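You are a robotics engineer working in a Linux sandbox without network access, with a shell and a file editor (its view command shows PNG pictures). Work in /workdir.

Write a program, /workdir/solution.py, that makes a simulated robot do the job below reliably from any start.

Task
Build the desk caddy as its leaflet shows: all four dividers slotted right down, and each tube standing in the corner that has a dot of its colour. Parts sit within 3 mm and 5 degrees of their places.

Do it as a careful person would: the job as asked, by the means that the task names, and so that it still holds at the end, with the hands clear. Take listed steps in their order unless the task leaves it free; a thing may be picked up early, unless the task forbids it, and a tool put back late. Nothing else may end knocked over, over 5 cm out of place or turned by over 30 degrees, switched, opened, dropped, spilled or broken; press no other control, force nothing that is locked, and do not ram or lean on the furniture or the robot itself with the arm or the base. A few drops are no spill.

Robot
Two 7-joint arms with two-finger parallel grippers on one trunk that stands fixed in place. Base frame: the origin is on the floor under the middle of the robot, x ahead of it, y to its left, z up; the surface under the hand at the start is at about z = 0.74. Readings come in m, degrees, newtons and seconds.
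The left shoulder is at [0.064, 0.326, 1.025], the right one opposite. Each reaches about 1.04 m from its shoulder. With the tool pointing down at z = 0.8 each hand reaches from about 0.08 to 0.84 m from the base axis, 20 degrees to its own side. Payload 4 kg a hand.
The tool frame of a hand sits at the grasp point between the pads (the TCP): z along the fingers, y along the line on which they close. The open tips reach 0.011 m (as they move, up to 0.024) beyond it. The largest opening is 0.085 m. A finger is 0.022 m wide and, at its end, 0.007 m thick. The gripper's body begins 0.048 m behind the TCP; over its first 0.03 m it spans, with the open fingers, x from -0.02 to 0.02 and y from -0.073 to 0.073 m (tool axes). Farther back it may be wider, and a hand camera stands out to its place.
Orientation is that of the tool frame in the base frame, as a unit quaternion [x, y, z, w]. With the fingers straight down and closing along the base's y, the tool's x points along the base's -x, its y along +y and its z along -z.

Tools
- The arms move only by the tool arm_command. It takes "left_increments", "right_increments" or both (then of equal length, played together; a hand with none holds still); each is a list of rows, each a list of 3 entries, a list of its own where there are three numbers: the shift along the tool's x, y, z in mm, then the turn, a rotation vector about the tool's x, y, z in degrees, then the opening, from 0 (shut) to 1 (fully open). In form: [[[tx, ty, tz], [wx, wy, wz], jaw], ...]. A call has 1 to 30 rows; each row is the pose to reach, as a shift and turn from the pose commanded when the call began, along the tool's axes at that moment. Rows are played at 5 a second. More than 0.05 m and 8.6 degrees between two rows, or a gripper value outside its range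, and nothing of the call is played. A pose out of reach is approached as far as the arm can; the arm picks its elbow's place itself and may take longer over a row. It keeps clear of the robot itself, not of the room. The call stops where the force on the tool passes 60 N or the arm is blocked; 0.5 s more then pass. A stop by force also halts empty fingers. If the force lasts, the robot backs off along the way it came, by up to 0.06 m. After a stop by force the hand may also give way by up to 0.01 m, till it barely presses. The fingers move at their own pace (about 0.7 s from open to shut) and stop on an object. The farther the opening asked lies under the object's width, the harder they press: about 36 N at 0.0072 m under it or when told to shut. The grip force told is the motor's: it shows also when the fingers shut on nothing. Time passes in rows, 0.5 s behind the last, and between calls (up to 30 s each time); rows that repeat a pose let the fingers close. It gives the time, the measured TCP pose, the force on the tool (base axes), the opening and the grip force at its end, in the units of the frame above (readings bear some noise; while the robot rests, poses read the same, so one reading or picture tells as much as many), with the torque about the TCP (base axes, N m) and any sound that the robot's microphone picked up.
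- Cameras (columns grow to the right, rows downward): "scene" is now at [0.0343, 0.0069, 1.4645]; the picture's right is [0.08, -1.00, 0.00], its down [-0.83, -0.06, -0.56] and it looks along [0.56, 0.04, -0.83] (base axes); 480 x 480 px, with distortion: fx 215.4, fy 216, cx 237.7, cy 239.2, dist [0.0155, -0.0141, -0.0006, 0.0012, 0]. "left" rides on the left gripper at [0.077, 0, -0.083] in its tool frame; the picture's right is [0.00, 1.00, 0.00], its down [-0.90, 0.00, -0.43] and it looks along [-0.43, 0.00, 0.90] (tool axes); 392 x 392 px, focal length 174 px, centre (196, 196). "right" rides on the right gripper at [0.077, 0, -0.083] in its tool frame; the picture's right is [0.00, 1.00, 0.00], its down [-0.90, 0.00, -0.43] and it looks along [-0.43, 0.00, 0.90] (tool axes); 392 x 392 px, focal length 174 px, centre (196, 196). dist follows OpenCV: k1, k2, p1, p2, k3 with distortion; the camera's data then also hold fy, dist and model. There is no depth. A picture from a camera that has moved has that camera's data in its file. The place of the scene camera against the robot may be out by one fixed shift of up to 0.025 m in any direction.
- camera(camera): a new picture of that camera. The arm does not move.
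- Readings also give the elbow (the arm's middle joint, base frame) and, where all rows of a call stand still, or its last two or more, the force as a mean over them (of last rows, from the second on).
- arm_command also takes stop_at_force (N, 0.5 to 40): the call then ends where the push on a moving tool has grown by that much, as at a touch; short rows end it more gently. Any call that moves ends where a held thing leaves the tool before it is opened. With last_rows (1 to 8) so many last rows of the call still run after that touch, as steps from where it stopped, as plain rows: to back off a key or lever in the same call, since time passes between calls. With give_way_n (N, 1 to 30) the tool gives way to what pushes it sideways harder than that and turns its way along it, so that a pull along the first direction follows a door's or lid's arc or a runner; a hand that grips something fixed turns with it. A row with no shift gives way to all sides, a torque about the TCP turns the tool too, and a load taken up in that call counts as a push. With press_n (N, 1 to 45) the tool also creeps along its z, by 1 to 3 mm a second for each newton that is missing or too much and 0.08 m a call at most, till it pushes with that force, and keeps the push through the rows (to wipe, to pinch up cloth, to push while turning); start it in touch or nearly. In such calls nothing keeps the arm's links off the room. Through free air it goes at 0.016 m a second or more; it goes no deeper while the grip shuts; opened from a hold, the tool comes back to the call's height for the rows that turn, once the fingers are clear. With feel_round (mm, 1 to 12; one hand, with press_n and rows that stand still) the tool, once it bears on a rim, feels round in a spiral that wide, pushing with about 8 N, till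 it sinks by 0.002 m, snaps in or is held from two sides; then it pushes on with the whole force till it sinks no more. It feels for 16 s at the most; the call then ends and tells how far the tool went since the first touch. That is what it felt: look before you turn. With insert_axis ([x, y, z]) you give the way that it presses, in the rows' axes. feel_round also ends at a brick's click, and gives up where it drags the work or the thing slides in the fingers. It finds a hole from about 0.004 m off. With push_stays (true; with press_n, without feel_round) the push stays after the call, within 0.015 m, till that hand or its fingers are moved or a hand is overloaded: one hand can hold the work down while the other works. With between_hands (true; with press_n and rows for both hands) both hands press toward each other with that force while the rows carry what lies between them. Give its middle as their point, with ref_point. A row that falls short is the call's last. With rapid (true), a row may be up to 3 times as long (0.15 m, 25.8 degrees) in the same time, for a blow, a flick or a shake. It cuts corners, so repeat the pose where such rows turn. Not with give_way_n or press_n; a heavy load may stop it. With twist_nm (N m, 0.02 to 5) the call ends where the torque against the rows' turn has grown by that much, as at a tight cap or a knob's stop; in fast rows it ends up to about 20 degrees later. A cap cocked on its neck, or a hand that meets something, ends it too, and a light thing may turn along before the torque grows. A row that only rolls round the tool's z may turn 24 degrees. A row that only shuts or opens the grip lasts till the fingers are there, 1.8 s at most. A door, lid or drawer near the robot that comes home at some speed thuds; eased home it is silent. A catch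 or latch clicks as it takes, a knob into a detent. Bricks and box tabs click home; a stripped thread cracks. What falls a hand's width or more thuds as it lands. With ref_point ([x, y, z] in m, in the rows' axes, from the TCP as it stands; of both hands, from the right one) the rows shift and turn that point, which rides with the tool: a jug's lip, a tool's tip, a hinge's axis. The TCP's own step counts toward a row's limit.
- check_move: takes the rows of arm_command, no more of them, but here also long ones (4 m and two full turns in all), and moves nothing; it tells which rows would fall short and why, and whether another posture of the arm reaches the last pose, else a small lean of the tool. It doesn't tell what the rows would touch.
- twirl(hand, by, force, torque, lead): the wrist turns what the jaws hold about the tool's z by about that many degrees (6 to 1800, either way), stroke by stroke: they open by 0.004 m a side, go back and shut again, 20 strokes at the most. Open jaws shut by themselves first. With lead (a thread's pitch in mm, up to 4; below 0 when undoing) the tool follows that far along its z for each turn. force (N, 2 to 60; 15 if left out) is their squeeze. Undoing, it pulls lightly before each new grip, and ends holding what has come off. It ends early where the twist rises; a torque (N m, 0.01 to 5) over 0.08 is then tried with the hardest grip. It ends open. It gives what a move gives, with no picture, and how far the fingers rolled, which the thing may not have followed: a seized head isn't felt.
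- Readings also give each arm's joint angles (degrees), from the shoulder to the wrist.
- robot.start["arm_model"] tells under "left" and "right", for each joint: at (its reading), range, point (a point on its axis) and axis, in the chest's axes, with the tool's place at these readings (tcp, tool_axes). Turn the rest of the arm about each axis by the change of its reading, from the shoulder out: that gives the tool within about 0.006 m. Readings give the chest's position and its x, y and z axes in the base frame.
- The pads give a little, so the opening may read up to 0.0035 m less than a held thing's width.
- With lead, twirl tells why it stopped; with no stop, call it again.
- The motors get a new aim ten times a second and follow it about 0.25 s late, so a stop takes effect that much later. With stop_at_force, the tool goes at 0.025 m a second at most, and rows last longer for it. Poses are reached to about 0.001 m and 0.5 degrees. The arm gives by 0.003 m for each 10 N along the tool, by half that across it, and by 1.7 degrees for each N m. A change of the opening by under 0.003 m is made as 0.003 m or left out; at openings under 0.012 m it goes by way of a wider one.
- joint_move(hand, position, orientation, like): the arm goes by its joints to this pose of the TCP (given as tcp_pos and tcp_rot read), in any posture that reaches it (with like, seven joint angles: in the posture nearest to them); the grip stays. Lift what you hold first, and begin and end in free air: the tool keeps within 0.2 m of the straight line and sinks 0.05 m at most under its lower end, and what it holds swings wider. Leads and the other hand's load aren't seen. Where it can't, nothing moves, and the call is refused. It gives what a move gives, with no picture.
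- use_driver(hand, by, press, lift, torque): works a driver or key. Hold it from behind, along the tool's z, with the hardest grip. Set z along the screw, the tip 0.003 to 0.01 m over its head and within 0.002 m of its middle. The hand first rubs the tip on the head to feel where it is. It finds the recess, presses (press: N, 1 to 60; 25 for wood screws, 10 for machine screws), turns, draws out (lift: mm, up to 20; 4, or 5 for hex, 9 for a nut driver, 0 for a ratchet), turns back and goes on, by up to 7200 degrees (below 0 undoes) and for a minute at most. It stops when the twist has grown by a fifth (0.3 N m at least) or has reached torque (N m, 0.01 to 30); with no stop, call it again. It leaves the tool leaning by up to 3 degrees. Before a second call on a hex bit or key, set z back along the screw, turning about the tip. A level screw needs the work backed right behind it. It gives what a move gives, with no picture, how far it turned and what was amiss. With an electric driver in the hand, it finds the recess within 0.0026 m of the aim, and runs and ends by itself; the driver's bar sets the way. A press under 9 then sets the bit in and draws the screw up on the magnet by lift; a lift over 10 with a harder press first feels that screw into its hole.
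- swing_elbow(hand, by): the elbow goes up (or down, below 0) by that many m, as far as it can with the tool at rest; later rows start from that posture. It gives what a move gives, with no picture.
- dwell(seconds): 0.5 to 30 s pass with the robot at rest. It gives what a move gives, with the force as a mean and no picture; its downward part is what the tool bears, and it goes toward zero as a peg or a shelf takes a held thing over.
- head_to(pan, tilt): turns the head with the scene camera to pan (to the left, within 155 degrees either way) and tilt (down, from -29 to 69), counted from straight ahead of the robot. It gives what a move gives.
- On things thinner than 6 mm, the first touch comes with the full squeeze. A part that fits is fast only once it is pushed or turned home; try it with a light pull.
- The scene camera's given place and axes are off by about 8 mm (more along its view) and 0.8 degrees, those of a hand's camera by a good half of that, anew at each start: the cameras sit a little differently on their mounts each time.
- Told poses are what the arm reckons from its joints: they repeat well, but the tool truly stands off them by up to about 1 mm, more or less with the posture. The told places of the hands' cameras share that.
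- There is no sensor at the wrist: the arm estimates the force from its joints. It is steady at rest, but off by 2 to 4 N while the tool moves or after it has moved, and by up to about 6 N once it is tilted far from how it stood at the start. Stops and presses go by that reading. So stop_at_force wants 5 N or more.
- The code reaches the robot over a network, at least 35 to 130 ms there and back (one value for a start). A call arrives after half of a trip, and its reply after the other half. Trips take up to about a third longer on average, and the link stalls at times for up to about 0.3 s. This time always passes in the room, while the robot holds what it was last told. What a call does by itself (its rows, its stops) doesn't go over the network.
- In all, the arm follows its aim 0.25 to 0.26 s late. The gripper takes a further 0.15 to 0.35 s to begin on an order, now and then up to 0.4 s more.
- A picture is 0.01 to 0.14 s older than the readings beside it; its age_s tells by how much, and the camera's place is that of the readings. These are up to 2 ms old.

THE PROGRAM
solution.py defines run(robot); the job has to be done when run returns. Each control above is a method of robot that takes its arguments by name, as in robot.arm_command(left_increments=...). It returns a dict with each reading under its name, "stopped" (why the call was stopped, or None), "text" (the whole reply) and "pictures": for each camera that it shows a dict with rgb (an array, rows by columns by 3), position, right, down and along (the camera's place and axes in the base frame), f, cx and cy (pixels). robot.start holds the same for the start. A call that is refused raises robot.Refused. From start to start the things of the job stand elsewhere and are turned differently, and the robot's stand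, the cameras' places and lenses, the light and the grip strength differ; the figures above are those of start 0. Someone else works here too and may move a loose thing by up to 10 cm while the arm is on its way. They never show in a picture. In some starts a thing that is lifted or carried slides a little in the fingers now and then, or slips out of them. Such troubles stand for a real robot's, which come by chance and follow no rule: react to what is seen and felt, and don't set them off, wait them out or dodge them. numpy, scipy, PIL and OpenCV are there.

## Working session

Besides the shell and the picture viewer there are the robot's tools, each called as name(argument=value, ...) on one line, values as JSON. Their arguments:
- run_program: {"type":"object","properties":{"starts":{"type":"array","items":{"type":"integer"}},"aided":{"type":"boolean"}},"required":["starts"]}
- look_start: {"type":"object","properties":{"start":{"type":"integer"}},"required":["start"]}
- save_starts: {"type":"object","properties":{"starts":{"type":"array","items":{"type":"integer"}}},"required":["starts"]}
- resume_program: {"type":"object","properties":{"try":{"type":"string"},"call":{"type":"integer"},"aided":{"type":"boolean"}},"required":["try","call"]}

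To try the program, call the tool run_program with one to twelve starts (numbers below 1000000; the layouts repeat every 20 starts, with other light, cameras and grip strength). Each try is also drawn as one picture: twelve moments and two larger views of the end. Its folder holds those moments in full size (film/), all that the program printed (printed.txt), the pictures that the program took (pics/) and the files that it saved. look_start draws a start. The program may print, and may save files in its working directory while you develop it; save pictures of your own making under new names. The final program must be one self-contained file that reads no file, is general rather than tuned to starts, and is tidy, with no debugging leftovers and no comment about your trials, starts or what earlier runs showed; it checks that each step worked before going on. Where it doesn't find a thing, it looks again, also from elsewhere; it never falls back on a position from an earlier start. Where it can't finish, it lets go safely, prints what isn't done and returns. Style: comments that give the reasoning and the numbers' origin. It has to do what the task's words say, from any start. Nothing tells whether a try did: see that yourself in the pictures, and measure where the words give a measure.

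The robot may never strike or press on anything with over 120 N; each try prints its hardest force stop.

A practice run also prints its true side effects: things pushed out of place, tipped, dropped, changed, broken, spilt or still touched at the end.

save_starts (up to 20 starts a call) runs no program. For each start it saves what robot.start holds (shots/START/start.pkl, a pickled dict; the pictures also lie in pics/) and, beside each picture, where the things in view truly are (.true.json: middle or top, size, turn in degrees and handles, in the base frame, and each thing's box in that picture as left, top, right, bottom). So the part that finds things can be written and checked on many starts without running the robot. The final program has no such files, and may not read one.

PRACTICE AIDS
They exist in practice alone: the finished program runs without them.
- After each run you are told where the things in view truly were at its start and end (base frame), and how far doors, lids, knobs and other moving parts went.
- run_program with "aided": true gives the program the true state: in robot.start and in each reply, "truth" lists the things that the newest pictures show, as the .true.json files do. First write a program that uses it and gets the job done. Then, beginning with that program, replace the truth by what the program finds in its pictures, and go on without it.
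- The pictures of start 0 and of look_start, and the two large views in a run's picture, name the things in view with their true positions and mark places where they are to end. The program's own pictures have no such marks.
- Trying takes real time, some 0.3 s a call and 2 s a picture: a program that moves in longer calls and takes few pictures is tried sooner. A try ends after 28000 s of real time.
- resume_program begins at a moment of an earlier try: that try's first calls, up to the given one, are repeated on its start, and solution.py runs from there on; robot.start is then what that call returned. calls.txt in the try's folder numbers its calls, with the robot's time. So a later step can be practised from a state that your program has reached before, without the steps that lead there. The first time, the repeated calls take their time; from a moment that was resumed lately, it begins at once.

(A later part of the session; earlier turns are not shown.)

View /tmp/m_scene0.png

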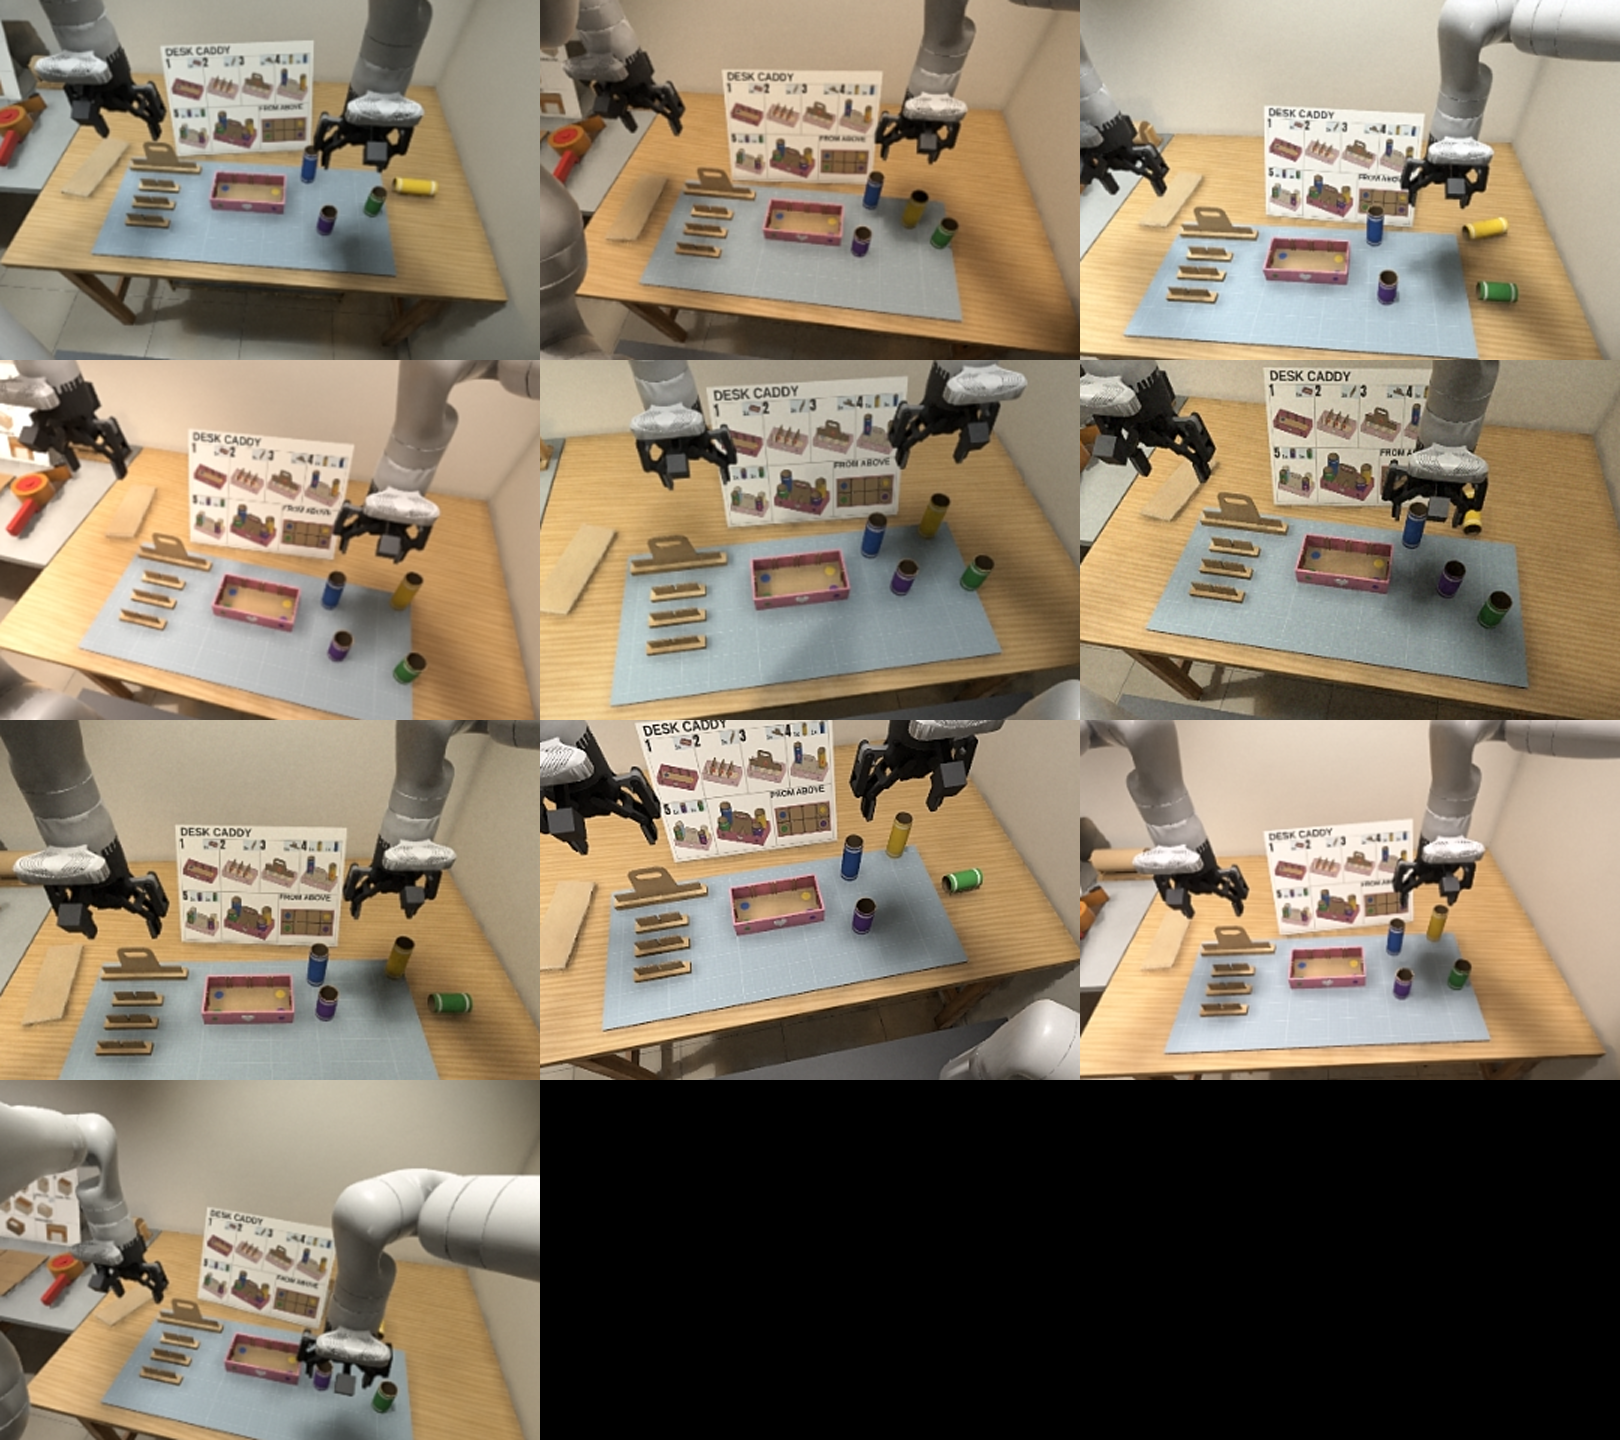

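View /tmp/m_left0.png

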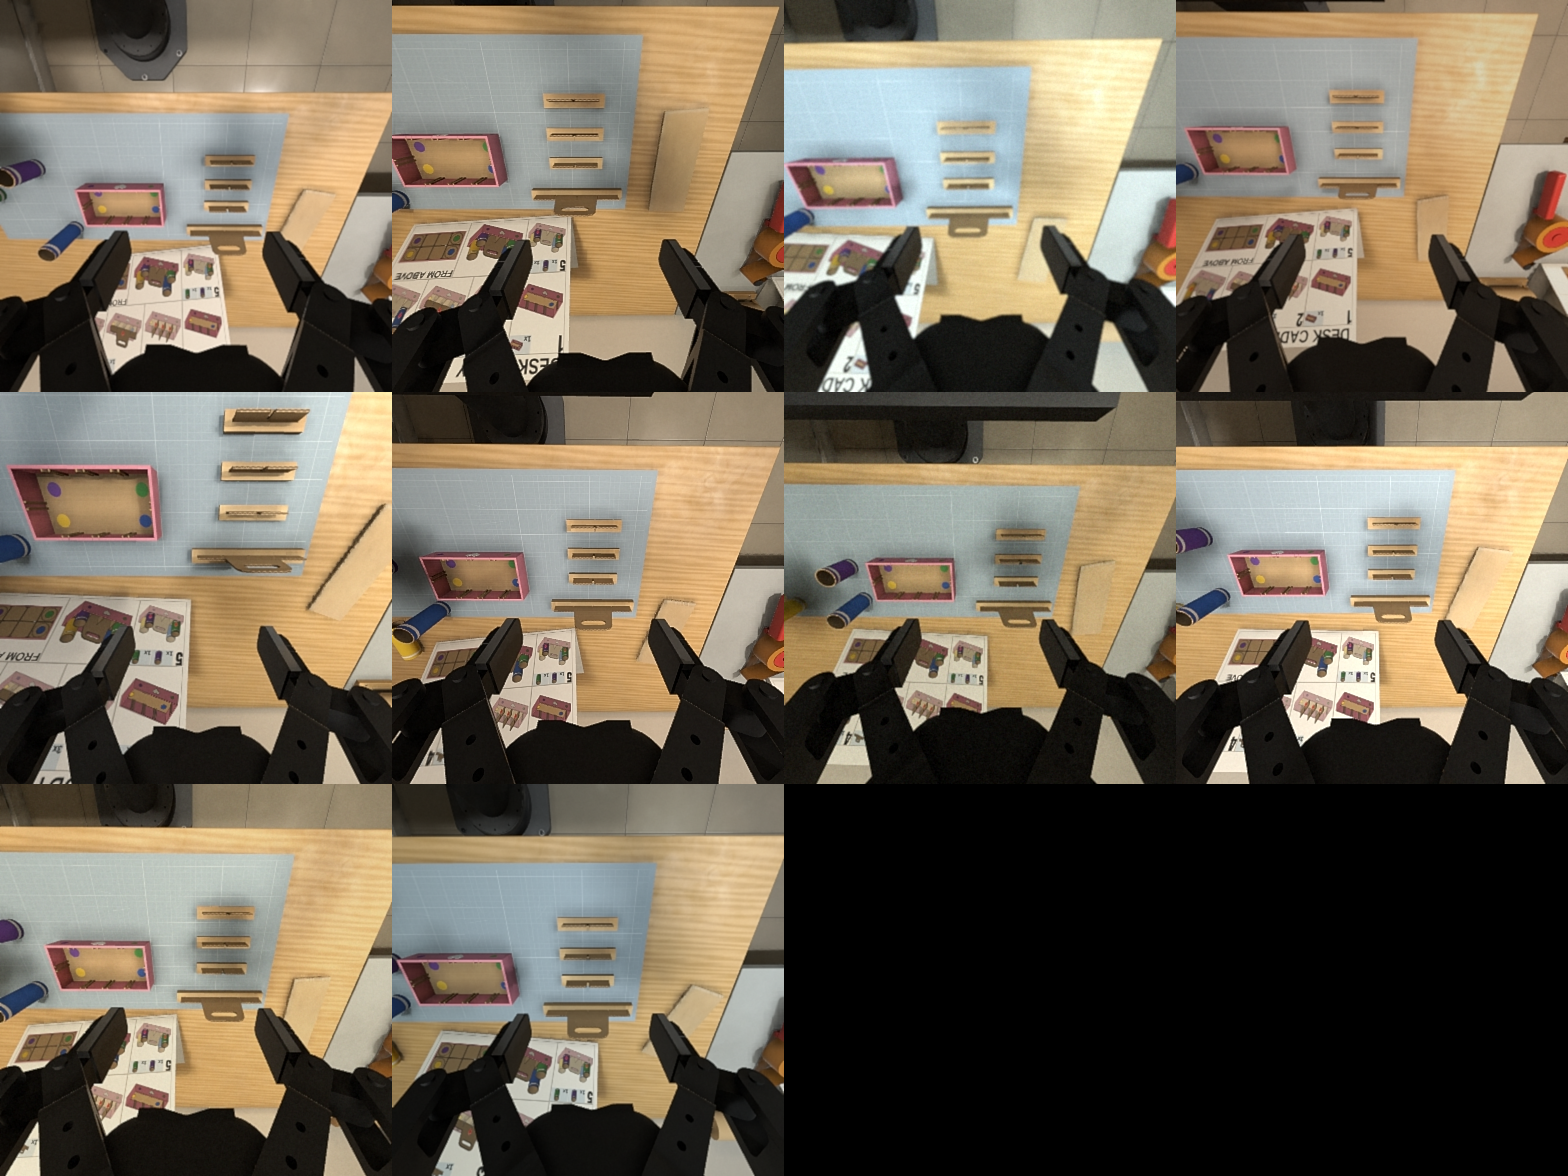

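look_start(start=2)

```text
time: 0.0
left_tcp_pos: [0.4944, 0.4318, 1.0411]
left_tcp_rot: [0.0, 1.0, 0.0, 0.0]
left_ft_force: [0.0, 0.0, 0.0]
left_ft_torque: [0.0, 0.0, 0.0]
left_grip_width: 0.0851
left_grasp_force: 0.1
left_joint angles: [25.2, 26.6, 60.2, 85.1, -23.1, 81.6, -144.3]
left_elbow: [0.2382, 0.2559, 1.399]
right_tcp_pos: [0.5284, -0.129, 1.0086]
right_tcp_rot: [0.0, 1.0, 0.0, 0.001]
right_ft_force: [0.0, 0.0, 0.0]
right_ft_torque: [0.0, 0.0, 0.0]
right_grip_width: 0.0851
right_grasp_force: 0.0
right_joint angles: [3.5, 33.2, -34.8, 73.8, 18.7, 78.5, 142.4]
right_elbow: [0.2878, -0.322, 1.3791]
chest position: [-0.0, 0.0001, 1.0248]
chest axes: [[1.0, 0.0004, 0.0], [-0.0004, 1.0, 0.0], [0.0, 0.0, 1.0]]
head pan, tilt: [4.6, 46.3]
pictures: runs/002_start2/pics/000_scene.png, runs/002_start2/pics/000_right.png, runs/002_start2/pics/000_left.png
```

```bash
mkdir -p /workdir/dev && cd /workdir && cat > dev/base.py <<'EOF'
import numpy as np, cv2, pickle
from scipy.spatial.transform import Rotation as Rot, Slerp

DOWN = np.diag([-1.0, 1.0, -1.0])
def Rz(d): return Rot.from_euler('z', d, degrees=True).as_matrix()
def Ry(d): return Rot.from_euler('y', d, degrees=True).as_matrix()
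def Rx(d): return Rot.from_euler('x', d, degrees=True).as_matrix()

class Bot:
    def __init__(s, robot):
        s.r = robot; s.last = robot.start; s.jaw = {h: min(1, robot.start[h+'_grip_width']/0.085) for h in ('left','right')}
        s.log = []
    def pose(s, h):
        return np.array(s.last[h+'_tcp_pos']), Rot.from_quat(s.last[h+'_tcp_rot']).as_matrix()
    def go(s, h, p, R=None, jaw=None, step=0.04, hold=0, **kw):
        p0, R0 = s.pose(h)
        if R is None: R = R0
        if jaw is not None: s.jaw[h] = jaw
        d = R0.T @ (np.array(p) - p0); w = Rot.from_matrix(R0.T @ R).as_rotvec(degrees=True)
        n = int(max(1, np.ceil(np.linalg.norm(d)/step), np.ceil(np.linalg.norm(w)/8)))
        rows = [[list(map(float,d*1000*k/n)), list(map(float,w*k/n)), float(s.jaw[h])] for k in range(1, n+1)]
        rows += [rows[-1]]*hold
        s.last = s.r.arm_command(**{h+'_increments': rows[:30]}, **kw)
        if s.last['stopped']: print('STOP', s.last['stopped'])
        elif n>30: return s.go(h,p,R,jaw,step,hold,**kw)
        q,Q = s.pose(h)
        print(h, 'at', q, 'err', np.round((q-p)*1000,1), np.round(Rot.from_matrix(Q@R.T).as_rotvec(degrees=True),2), 'F', s.last[h+'_ft_force'], 'w', s.last[h+'_grip_width'], 't', s.last['time'])
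        return s.last
    def shot(s, c, name):
        r = s.r.camera(camera=c)
        pickle.dump(r, open(name+'.pkl','wb'))
        cv2.imwrite(name+'.png', r['pictures'][c]['rgb'][:,:,::-1])
        return r
EOF
cat dev/base.py > solution.py; cat >> solution.py <<'EOF'
def run(robot):
    b = Bot(robot)
    T = {t['name']: t for t in robot.start['truth']}
    print(robot.start['truth'])
    S = np.array(T['caddy shell']['centre'])
    r = b.go('right', [0.40,-0.35,1.05], DOWN)
    print(r['text'], r.keys(), r['pictures'].keys())
    # leaflet
    b.go('left', [0.55,-0.12,1.0], DOWN)
    r=b.shot('left','leaf0'); print(r['text'], r.keys())
    b.go('left', [0.58,-0.12,0.9], Ry(-35)@DOWN)
    b.shot('left','leaf1')
    b.go('left', [0.61,-0.02,0.92], Ry(-35)@DOWN)
    b.shot('left','leaf2')
    b.go('left', [0.61,-0.21,0.92], Ry(-35)@DOWN)
    b.shot('left','leaf3')
    b.go('left', [S[0],S[1],0.93], DOWN)
    b.go('left', [S[0]+0.03,S[1],0.85], DOWN)
    b.shot('left','shell0')
    b.go('left', [S[0]+0.02,S[1],0.815], DOWN)
    b.shot('left','shell1')
    b.go('left', [S[0],S[1],0.85], Rz(90)@DOWN)
    b.shot('left','shell2')
    b.go('left', [S[0],S[1]+0.05,0.815], Rz(90)@DOWN)
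    b.shot('left','shell3')
    b.go('left', [S[0],S[1],0.92], DOWN)
    b.go('left', [S[0]-0.05,S[1]+0.26,0.92], DOWN)
    b.shot('left','div0')
    b.go('left', [S[0]-0.08,S[1]+0.26,0.83], Ry(-30)@DOWN)
    b.shot('left','div1')
    b.go('left', [S[0]+0.04,S[1]+0.26,0.83], Ry(-30)@DOWN)
    b.shot('left','div2')
    b.go('left', [S[0]-0.05,S[1]+0.26,0.93], DOWN)
    b.go('left', [S[0]-0.0,S[1]+0.26,0.93], Rz(-90)@DOWN)
    b.shot('left','div3')
    b.go('left', [S[0]-0.08,S[1]+0.26,0.93], Rz(-90)@DOWN)
    b.go('left', [S[0]-0.08,S[1]+0.22,0.82], Rz(-90)@DOWN)
    b.shot('left','div4')
    b.go('right', [0.45,-0.32,0.92], DOWN)
    b.shot('right','tubes0')
EOF
```

```text
(no output)
```

run_program(starts=[4], aided=true)

```text
start 4: the program ran to its end; ended at 35 s after 33 calls; force stops 0; side effects: none; picture: runs/003_start4/film.png
truly, at the start (base frame, m): short divider middle [0.462, 0.204, 0.769], turned -90.0 degrees; short divider middle [0.402, 0.204, 0.769], turned -90.0 degrees; short divider middle [0.342, 0.204, 0.769], turned -90.0 degrees; long handle divider middle [0.535, 0.204, 0.805], turned -90.0 degrees; blue paper tube middle [0.52, -0.23, 0.804], turned -105.0 degrees; yellow paper tube middle [0.555, -0.377, 0.804], turned -152.0 degrees; green paper tube middle [0.405, -0.428, 0.789], turned -21.0 degrees; purple paper tube middle [0.415, -0.273, 0.789], turned 60.0 degrees; caddy shell middle [0.452, -0.056, 0.772], turned -90.0 degrees; desk caddy project board middle [0.412, -0.056, 0.752], turned -90.0 degrees; desk caddy leaflet middle [0.727, -0.118, 0.873], turned -92.0 degrees; cardboard base middle [0.57, 0.44, 0.745], turned 76.0 degrees
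truly, at the end (base frame, m): short divider middle [0.462, 0.204, 0.769], turned -90.0 degrees; short divider middle [0.402, 0.204, 0.769], turned -90.0 degrees; short divider middle [0.342, 0.204, 0.769], turned -90.0 degrees; long handle divider middle [0.535, 0.204, 0.805], turned -90.0 degrees; blue paper tube middle [0.52, -0.23, 0.804], turned -105.0 degrees; yellow paper tube middle [0.555, -0.377, 0.804], turned -152.0 degrees; green paper tube middle [0.405, -0.428, 0.789], turned -21.0 degrees; purple paper tube middle [0.415, -0.273, 0.789], turned 60.0 degrees; desk caddy project board middle [0.412, -0.056, 0.752], turned -90.0 degrees; caddy shell middle [0.452, -0.056, 0.772], turned -90.0 degrees; cardboard base middle [0.57, 0.44, 0.745], turned 76.0 degrees; desk caddy leaflet middle [0.727, -0.118, 0.873], turned -92.0 degrees
0]]
head pan, tilt: [-7.9, 58.5] dict_keys(['stopped', 'text', 'time', 'left_tcp_pos', 'left_tcp_rot', 'left_ft_force', 'left_ft_torque', 'left_grip_width', 'left_grasp_force', 'left_joint angles', 'left_elbow', 'right_tcp_pos', 'right_tcp_rot', 'right_ft_force', 'right_ft_torque', 'right_grip_width', 'right_grasp_force', 'right_joint angles', 'right_elbow', "right joints allow a turn about the tool's z of", 'chest position', 'chest axes', 'head pan, tilt', 'truth', 'pictures']) dict_keys([])
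left at [ 0.5499 -0.1202  0.999 ] err [-0.1 -0.2 -1. ] [0.11 0.   0.11] F [-0.2, 0.1, 0.6] w 0.0851 t 3.0
taken dict_keys(['stopped', 'text', 'taken', 'truth', 'pictures'])
left at [ 0.5794 -0.1206  0.9006] err [-0.6 -0.6  0.6] [-0.04 -0.17 -0.25] F [-1.9, 0.8, 0.3] w 0.0851 t 5.1
left at [ 0.6107 -0.0191  0.9205] err [0.7 0.9 0.5] [-0.07  0.09  0.22] F [-1.4, 1.1, 1.7] w 0.0851 t 6.6
left at [ 0.6094 -0.2108  0.919 ] err [-0.6 -0.8 -1. ] [ 0.11 -0.02  0.03] F [-1.6, 0.9, 0.1] w 0.0851 t 8.2
left at [ 0.4526 -0.0552  0.9304] err [0.6 0.8 0.4] [-0.23  0.11 -0.34] F [-0.8, 0.0, 0.7] w 0.0851 t 10.1
left at [ 0.4817 -0.0562  0.8501] err [-0.3 -0.2  0.1] [0.23 0.   0.11] F [0.2, 0.7, 1.6] w 0.0851 t 11.3
left at [ 0.4722 -0.0562  0.8149] err [ 0.2 -0.2 -0.1] [0.23 0.   0.11] F [0.4, -0.2, 0.8] w 0.0851 t 12.2
left at [ 0.4515 -0.0555  0.8497] err [-0.5  0.5 -0.3] [-0.24 -0.08  0.16] F [-0.5, 0.0, 0.0] w 0.0851 t 15.2
left at [ 0.4525 -0.0065  0.815 ] err [ 0.5 -0.5  0. ] [-0.24 -0.08  0.  ] F [-0.7, -0.1, 0.2] w 0.0851 t 16.2
left at [ 0.4526 -0.0553  0.9196] err [ 0.6  0.7 -0.4] [ 0.23  0.23 -0.11] F [-0.4, 1.2, 0.7] w 0.0851 t 19.2
left at [0.4018 0.2031 0.92  ] err [-0.2 -0.9  0. ] [-0.11 -0.11 -0.23] F [0.2, 0.0, 0.4] w 0.0851 t 21.3
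left at [0.3762 0.204  0.8415] err [ 4.2 -0.  11.5] [0.05 3.76 0.25] F [-0.2, 1.0, 0.4] w 0.0851 t 24.6
left at [0.492  0.2048 0.8294] err [ 0.   0.8 -0.6] [-0.19  0.2  -0.17] F [-1.4, 0.8, 0.5] w 0.0851 t 25.8
left at [0.4014 0.2028 0.9303] err [-0.6 -1.2  0.3] [ 0.   -0.34 -0.23] F [-0.6, 1.6, 0.7] w 0.0851 t 28.2
left at [0.4483 0.2036 0.9299] err [-3.7 -0.4 -0.1] [-0.24  0.08  5.11] F [-1.3, 0.4, 0.2] w 0.0851 t 31.4
left at [0.3723 0.2044 0.9303] err [0.3 0.4 0.3] [ 0.57 -0.24  0.32] F [-1.1, 0.0, 0.8] w 0.0851 t 32.4
left at [0.3708 0.1629 0.8197] err [-1.2 -1.1 -0.3] [ 0.16  0.32 -0.16] F [-1.1, 0.3, 0.0] w 0.0851 t 33.5
right at [ 0.4493 -0.3199  0.9198] err [-0.7  0.1 -0.2] [-0.11  0.11  0.  ] F [-1.1, 1.5, -0.2] w 0.0851 t 35.1
```

```bash
cd /workdir; ls -R runs/003_start4; cat runs/003_start4/printed.txt | head -30; cat > dev/mont.py <<'EOF'
import sys, cv2, numpy as np
# usage: mont.py out scale cols files...
out=sys.argv[1]; sc=float(sys.argv[2]); n=int(sys.argv[3])
ims=[]
for f in sys.argv[4:]:
    i=cv2.imread(f); i=cv2.resize(i,(int(392*sc),int(392*sc*i.shape[0]/i.shape[1])),interpolation=cv2.INTER_CUBIC)
    cv2.putText(i,'/'.join(f.split('/')[-3:]).replace('runs/','').replace('/pics',''),(2,12),0,0.4,(0,255,255),1); ims.append(i)
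while len(ims)%n: ims.append(np.zeros_like(ims[0]))
cv2.imwrite(out,np.vstack([np.hstack(ims[i:i+n]) for i in range(0,len(ims),n)]))
EOF
cd runs/003_start4; python3 -c "
import cv2,numpy as np
ims=[cv2.resize(cv2.imread(f'leaf{k}.png')[::-1,::-1],None,fx=2,fy=2,interpolation=cv2.INTER_CUBIC) for k in range(4)]
cv2.imwrite('/tmp/a.png',np.vstack([np.hstack(ims[:2]),np.hstack(ims[2:])]))"
python3 ../../dev/mont.py /tmp/b.png 2 2 shell?.png;  python3 ../../dev/mont.py /tmp/c.png 1.6 3 div?.png tubes0.png
```

```text
runs/003_start4:
calls.txt
div0.pkl
div0.png
div1.pkl
div1.png
div2.pkl
div2.png
div3.pkl
div3.png
div4.pkl
div4.png
film
film.png
leaf0.pkl
leaf0.png
leaf1.pkl
leaf1.png
leaf2.pkl
leaf2.png
leaf3.pkl
leaf3.png
pics
printed.txt
shell0.pkl
shell0.png
shell1.pkl
shell1.png
shell2.pkl
shell2.png
shell3.pkl
shell3.png
solution.py
tubes0.pkl
tubes0.png

runs/003_start4/film:
00_0s.png
01_5s.png
02_5s.png
03_10s.png
04_15s.png
05_15s.png
06_21s.png
07_21s.png
08_28s.png
09_34s.png
10_34s.png
11_35s.png

runs/003_start4/pics:
000_left.json
000_left.png
000_right.json
000_right.png
000_scene.json
000_scene.png
003_left.json
003_left.png
006_left.json
006_left.png
008_left.json
008_left.png
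010_left.json
010_left.png
014_left.json
014_left.png
016_left.json
016_left.png
019_left.json
019_left.png
021_left.json
021_left.png
025_left.json
025_left.png
027_left.json
027_left.png
029_left.json
029_left.png
033_left.json
033_left.png
037_left.json
037_left.png
039_right.json
039_right.png
[{'name': 'short divider', 'centre': [0.462, 0.204, 0.769], 'size': [0.092, 0.003, 0.041], 'yaw': -90.0, 'tilt': 0, 'foot_top_z': [0.749, 0.79]}, {'name': 'short divider', 'centre': [0.402, 0.204, 0.769], 'size': [0.092, 0.003, 0.041], 'yaw': -90.0, 'tilt': 0, 'foot_top_z': [0.749, 0.79]}, {'name': 'short divider', 'centre': [0.342, 0.204, 0.769], 'size': [0.092, 0.003, 0.041], 'yaw': -90.0, 'tilt': 0, 'foot_top_z': [0.749, 0.79]}, {'name': 'long handle divider', 'centre': [0.535, 0.204, 0.805], 'size': [0.189, 0.003, 0.112], 'yaw': -90.0, 'tilt': 2, 'foot_top_z': [0.749, 0.861]}, {'name': 'blue paper tube', 'centre': [0.52, -0.23, 0.804], 'size': [0.042, 0.042, 0.11], 'yaw': -105.0, 'tilt': 0, 'foot_top_z': [0.749, 0.859]}, {'name': 'yellow paper tube', 'centre': [0.555, -0.377, 0.804], 'size': [0.042, 0.042, 0.11], 'yaw': -152.0, 'tilt': 0, 'foot_top_z': [0.749, 0.859]}, {'name': 'green paper tube', 'centre': [0.405, -0.428, 0.789], 'size': [0.042, 0.042, 0.08], 'yaw': -21.0, 'tilt': 0, 'foot_top_z': [0.749, 0.829]}, {'name': 'purple paper tube', 'centre': [0.415, -0.273, 0.789], 'size': [0.042, 0.042, 0.08], 'yaw': 60.0, 'tilt': 0, 'foot_top_z': [0.749, 0.829]}, {'name': 'caddy shell', 'centre': [0.452, -0.056, 0.772], 'size': [0.198, 0.101, 0.046], 'yaw': -90.0, 'tilt': 0, 'foot_top_z': [0.749, 0.795]}, {'name': 'desk caddy project board', 'centre': [0.412, -0.056, 0.752], 'size': [0.76, 0.34, 0.025], 'yaw': -90.0, 'tilt': 0, 'foot_top_z': [0.74, 0.765]}, {'name': 'desk caddy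 leaflet', 'centre': [0.727, -0.118, 0.873], 'size': [0.42, 0.193, 0.265], 'yaw': -92.0, 'tilt': 0, 'foot_top_z': [0.74, 1.005]}, {'name': 'cardboard base', 'centre': [0.57, 0.44, 0.745], 'size': [0.106, 0.238, 0.01], 'yaw': 76.0, 'tilt': 0, 'foot_top_z': [0.74, 0.75]}]
right at [ 0.3995 -0.3495  1.0502] err [-0.5  0.5  0.2] [ 0.11 -0.34  0.11] F [-1.6, 2.2, -1.9] w 0.0851 t 1.2
time: 1.2
left_tcp_pos: [0.5332, 0.1073, 1.001]
left_tcp_rot: [0.0, 1.0, 0.0, 0.0]
left_ft_force: [-0.5, 0.8, 0.8]
left_ft_torque: [-0.09, -0.11, -0.04]
left_grip_width: 0.0851
left_grasp_force: 0.1
left_joint angles: [8.5, 34.5, -30.4, 71.8, 17.0, 78.1, 142.1]
left_elbow: [0.2938, 0.3009, 1.3729]
right_tcp_pos: [0.3995, -0.3495, 1.0502]
right_tcp_rot: [-0.001, 1.0, 0.001, 0.003]
right_ft_force: [-1.6, 2.2, -1.9]
right_ft_torque: [-0.23, -0.1, 0.01]
right_grip_width: 0.0851
right_grasp_force: 0.1
right_joint angles: [-65.0, 29.9, -92.6, 99.1, 30.2, 83.1, 148.2]
right_elbow: [0.1351, -0.5198, 1.3929]
right joints allow a turn about the tool's z of: [350.0, -60.0]
chest position: [-0.0001, 0.0001, 1.0249]
chest axes: [[1.0, 0.0, 0.0], [0.0, 1.0, 0.0], [0.0, 0.0, 1.0]]
head pan, tilt: [-7.9, 58.5] dict_keys(['stopped', 'text', 'time', 'left_tcp_pos', 'left_tcp_rot', 'left_ft_force', 'left_ft_torque', 'left_grip_width', 'left_grasp_force', 'left_joint angles', 'left_elbow', 'right_tcp_pos', 'right_tcp_rot', 'right_ft_force', 'right_ft_torque', 'right_grip_width', 'right_grasp_force', 'right_joint angles', 'right_elbow', "right joints allow a turn about the tool's z of", 'chest position', 'chest axes', 'head pan, tilt', 'truth', 'pictures']) dict_keys([])
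left at [ 0.5499 -0.1202  0.999 ] err [-0.1 -0.2 -1. ] [0.11 0.   0.11] F [-0.2, 0.1, 0.6] w 0.0851 t 3.0
taken dict_keys(['stopped', 'text', 'taken', 'truth', 'pictures'])
left at [ 0.5794 -0.1206  0.9006] err [-0.6 -0.6  0.6] [-0.04 -0.17 -0.25] F [-1.9, 0.8, 0.3] w 0.0851 t 5.1
left at [ 0.6107 -0.0191  0.9205] err [0.7 0.9 0.5] [-0.07  0.09  0.22] F [-1.4, 1.1, 1.7] w 0.0851 t 6.6
left at [ 0.6094 -0.2108  0.919 ] err [-0.6 -0.8 -1. ] [ 0.11 -0.02  0.03] F [-1.6, 0.9, 0.1] w 0.0851 t 8.2
left at [ 0.4526 -0.0552  0.9304] err [0.6 0.8 0.4] [-0.23  0.11 -0.34] F [-0.8, 0.0, 0.7] w 0.0851 t 10.1
left at [ 0.4817 -0.0562  0.8501] err [-0.3 -0.2  0.1] [0.23 0.   0.11] F [0.2, 0.7, 1.6] w 0.0851 t 11.3
```

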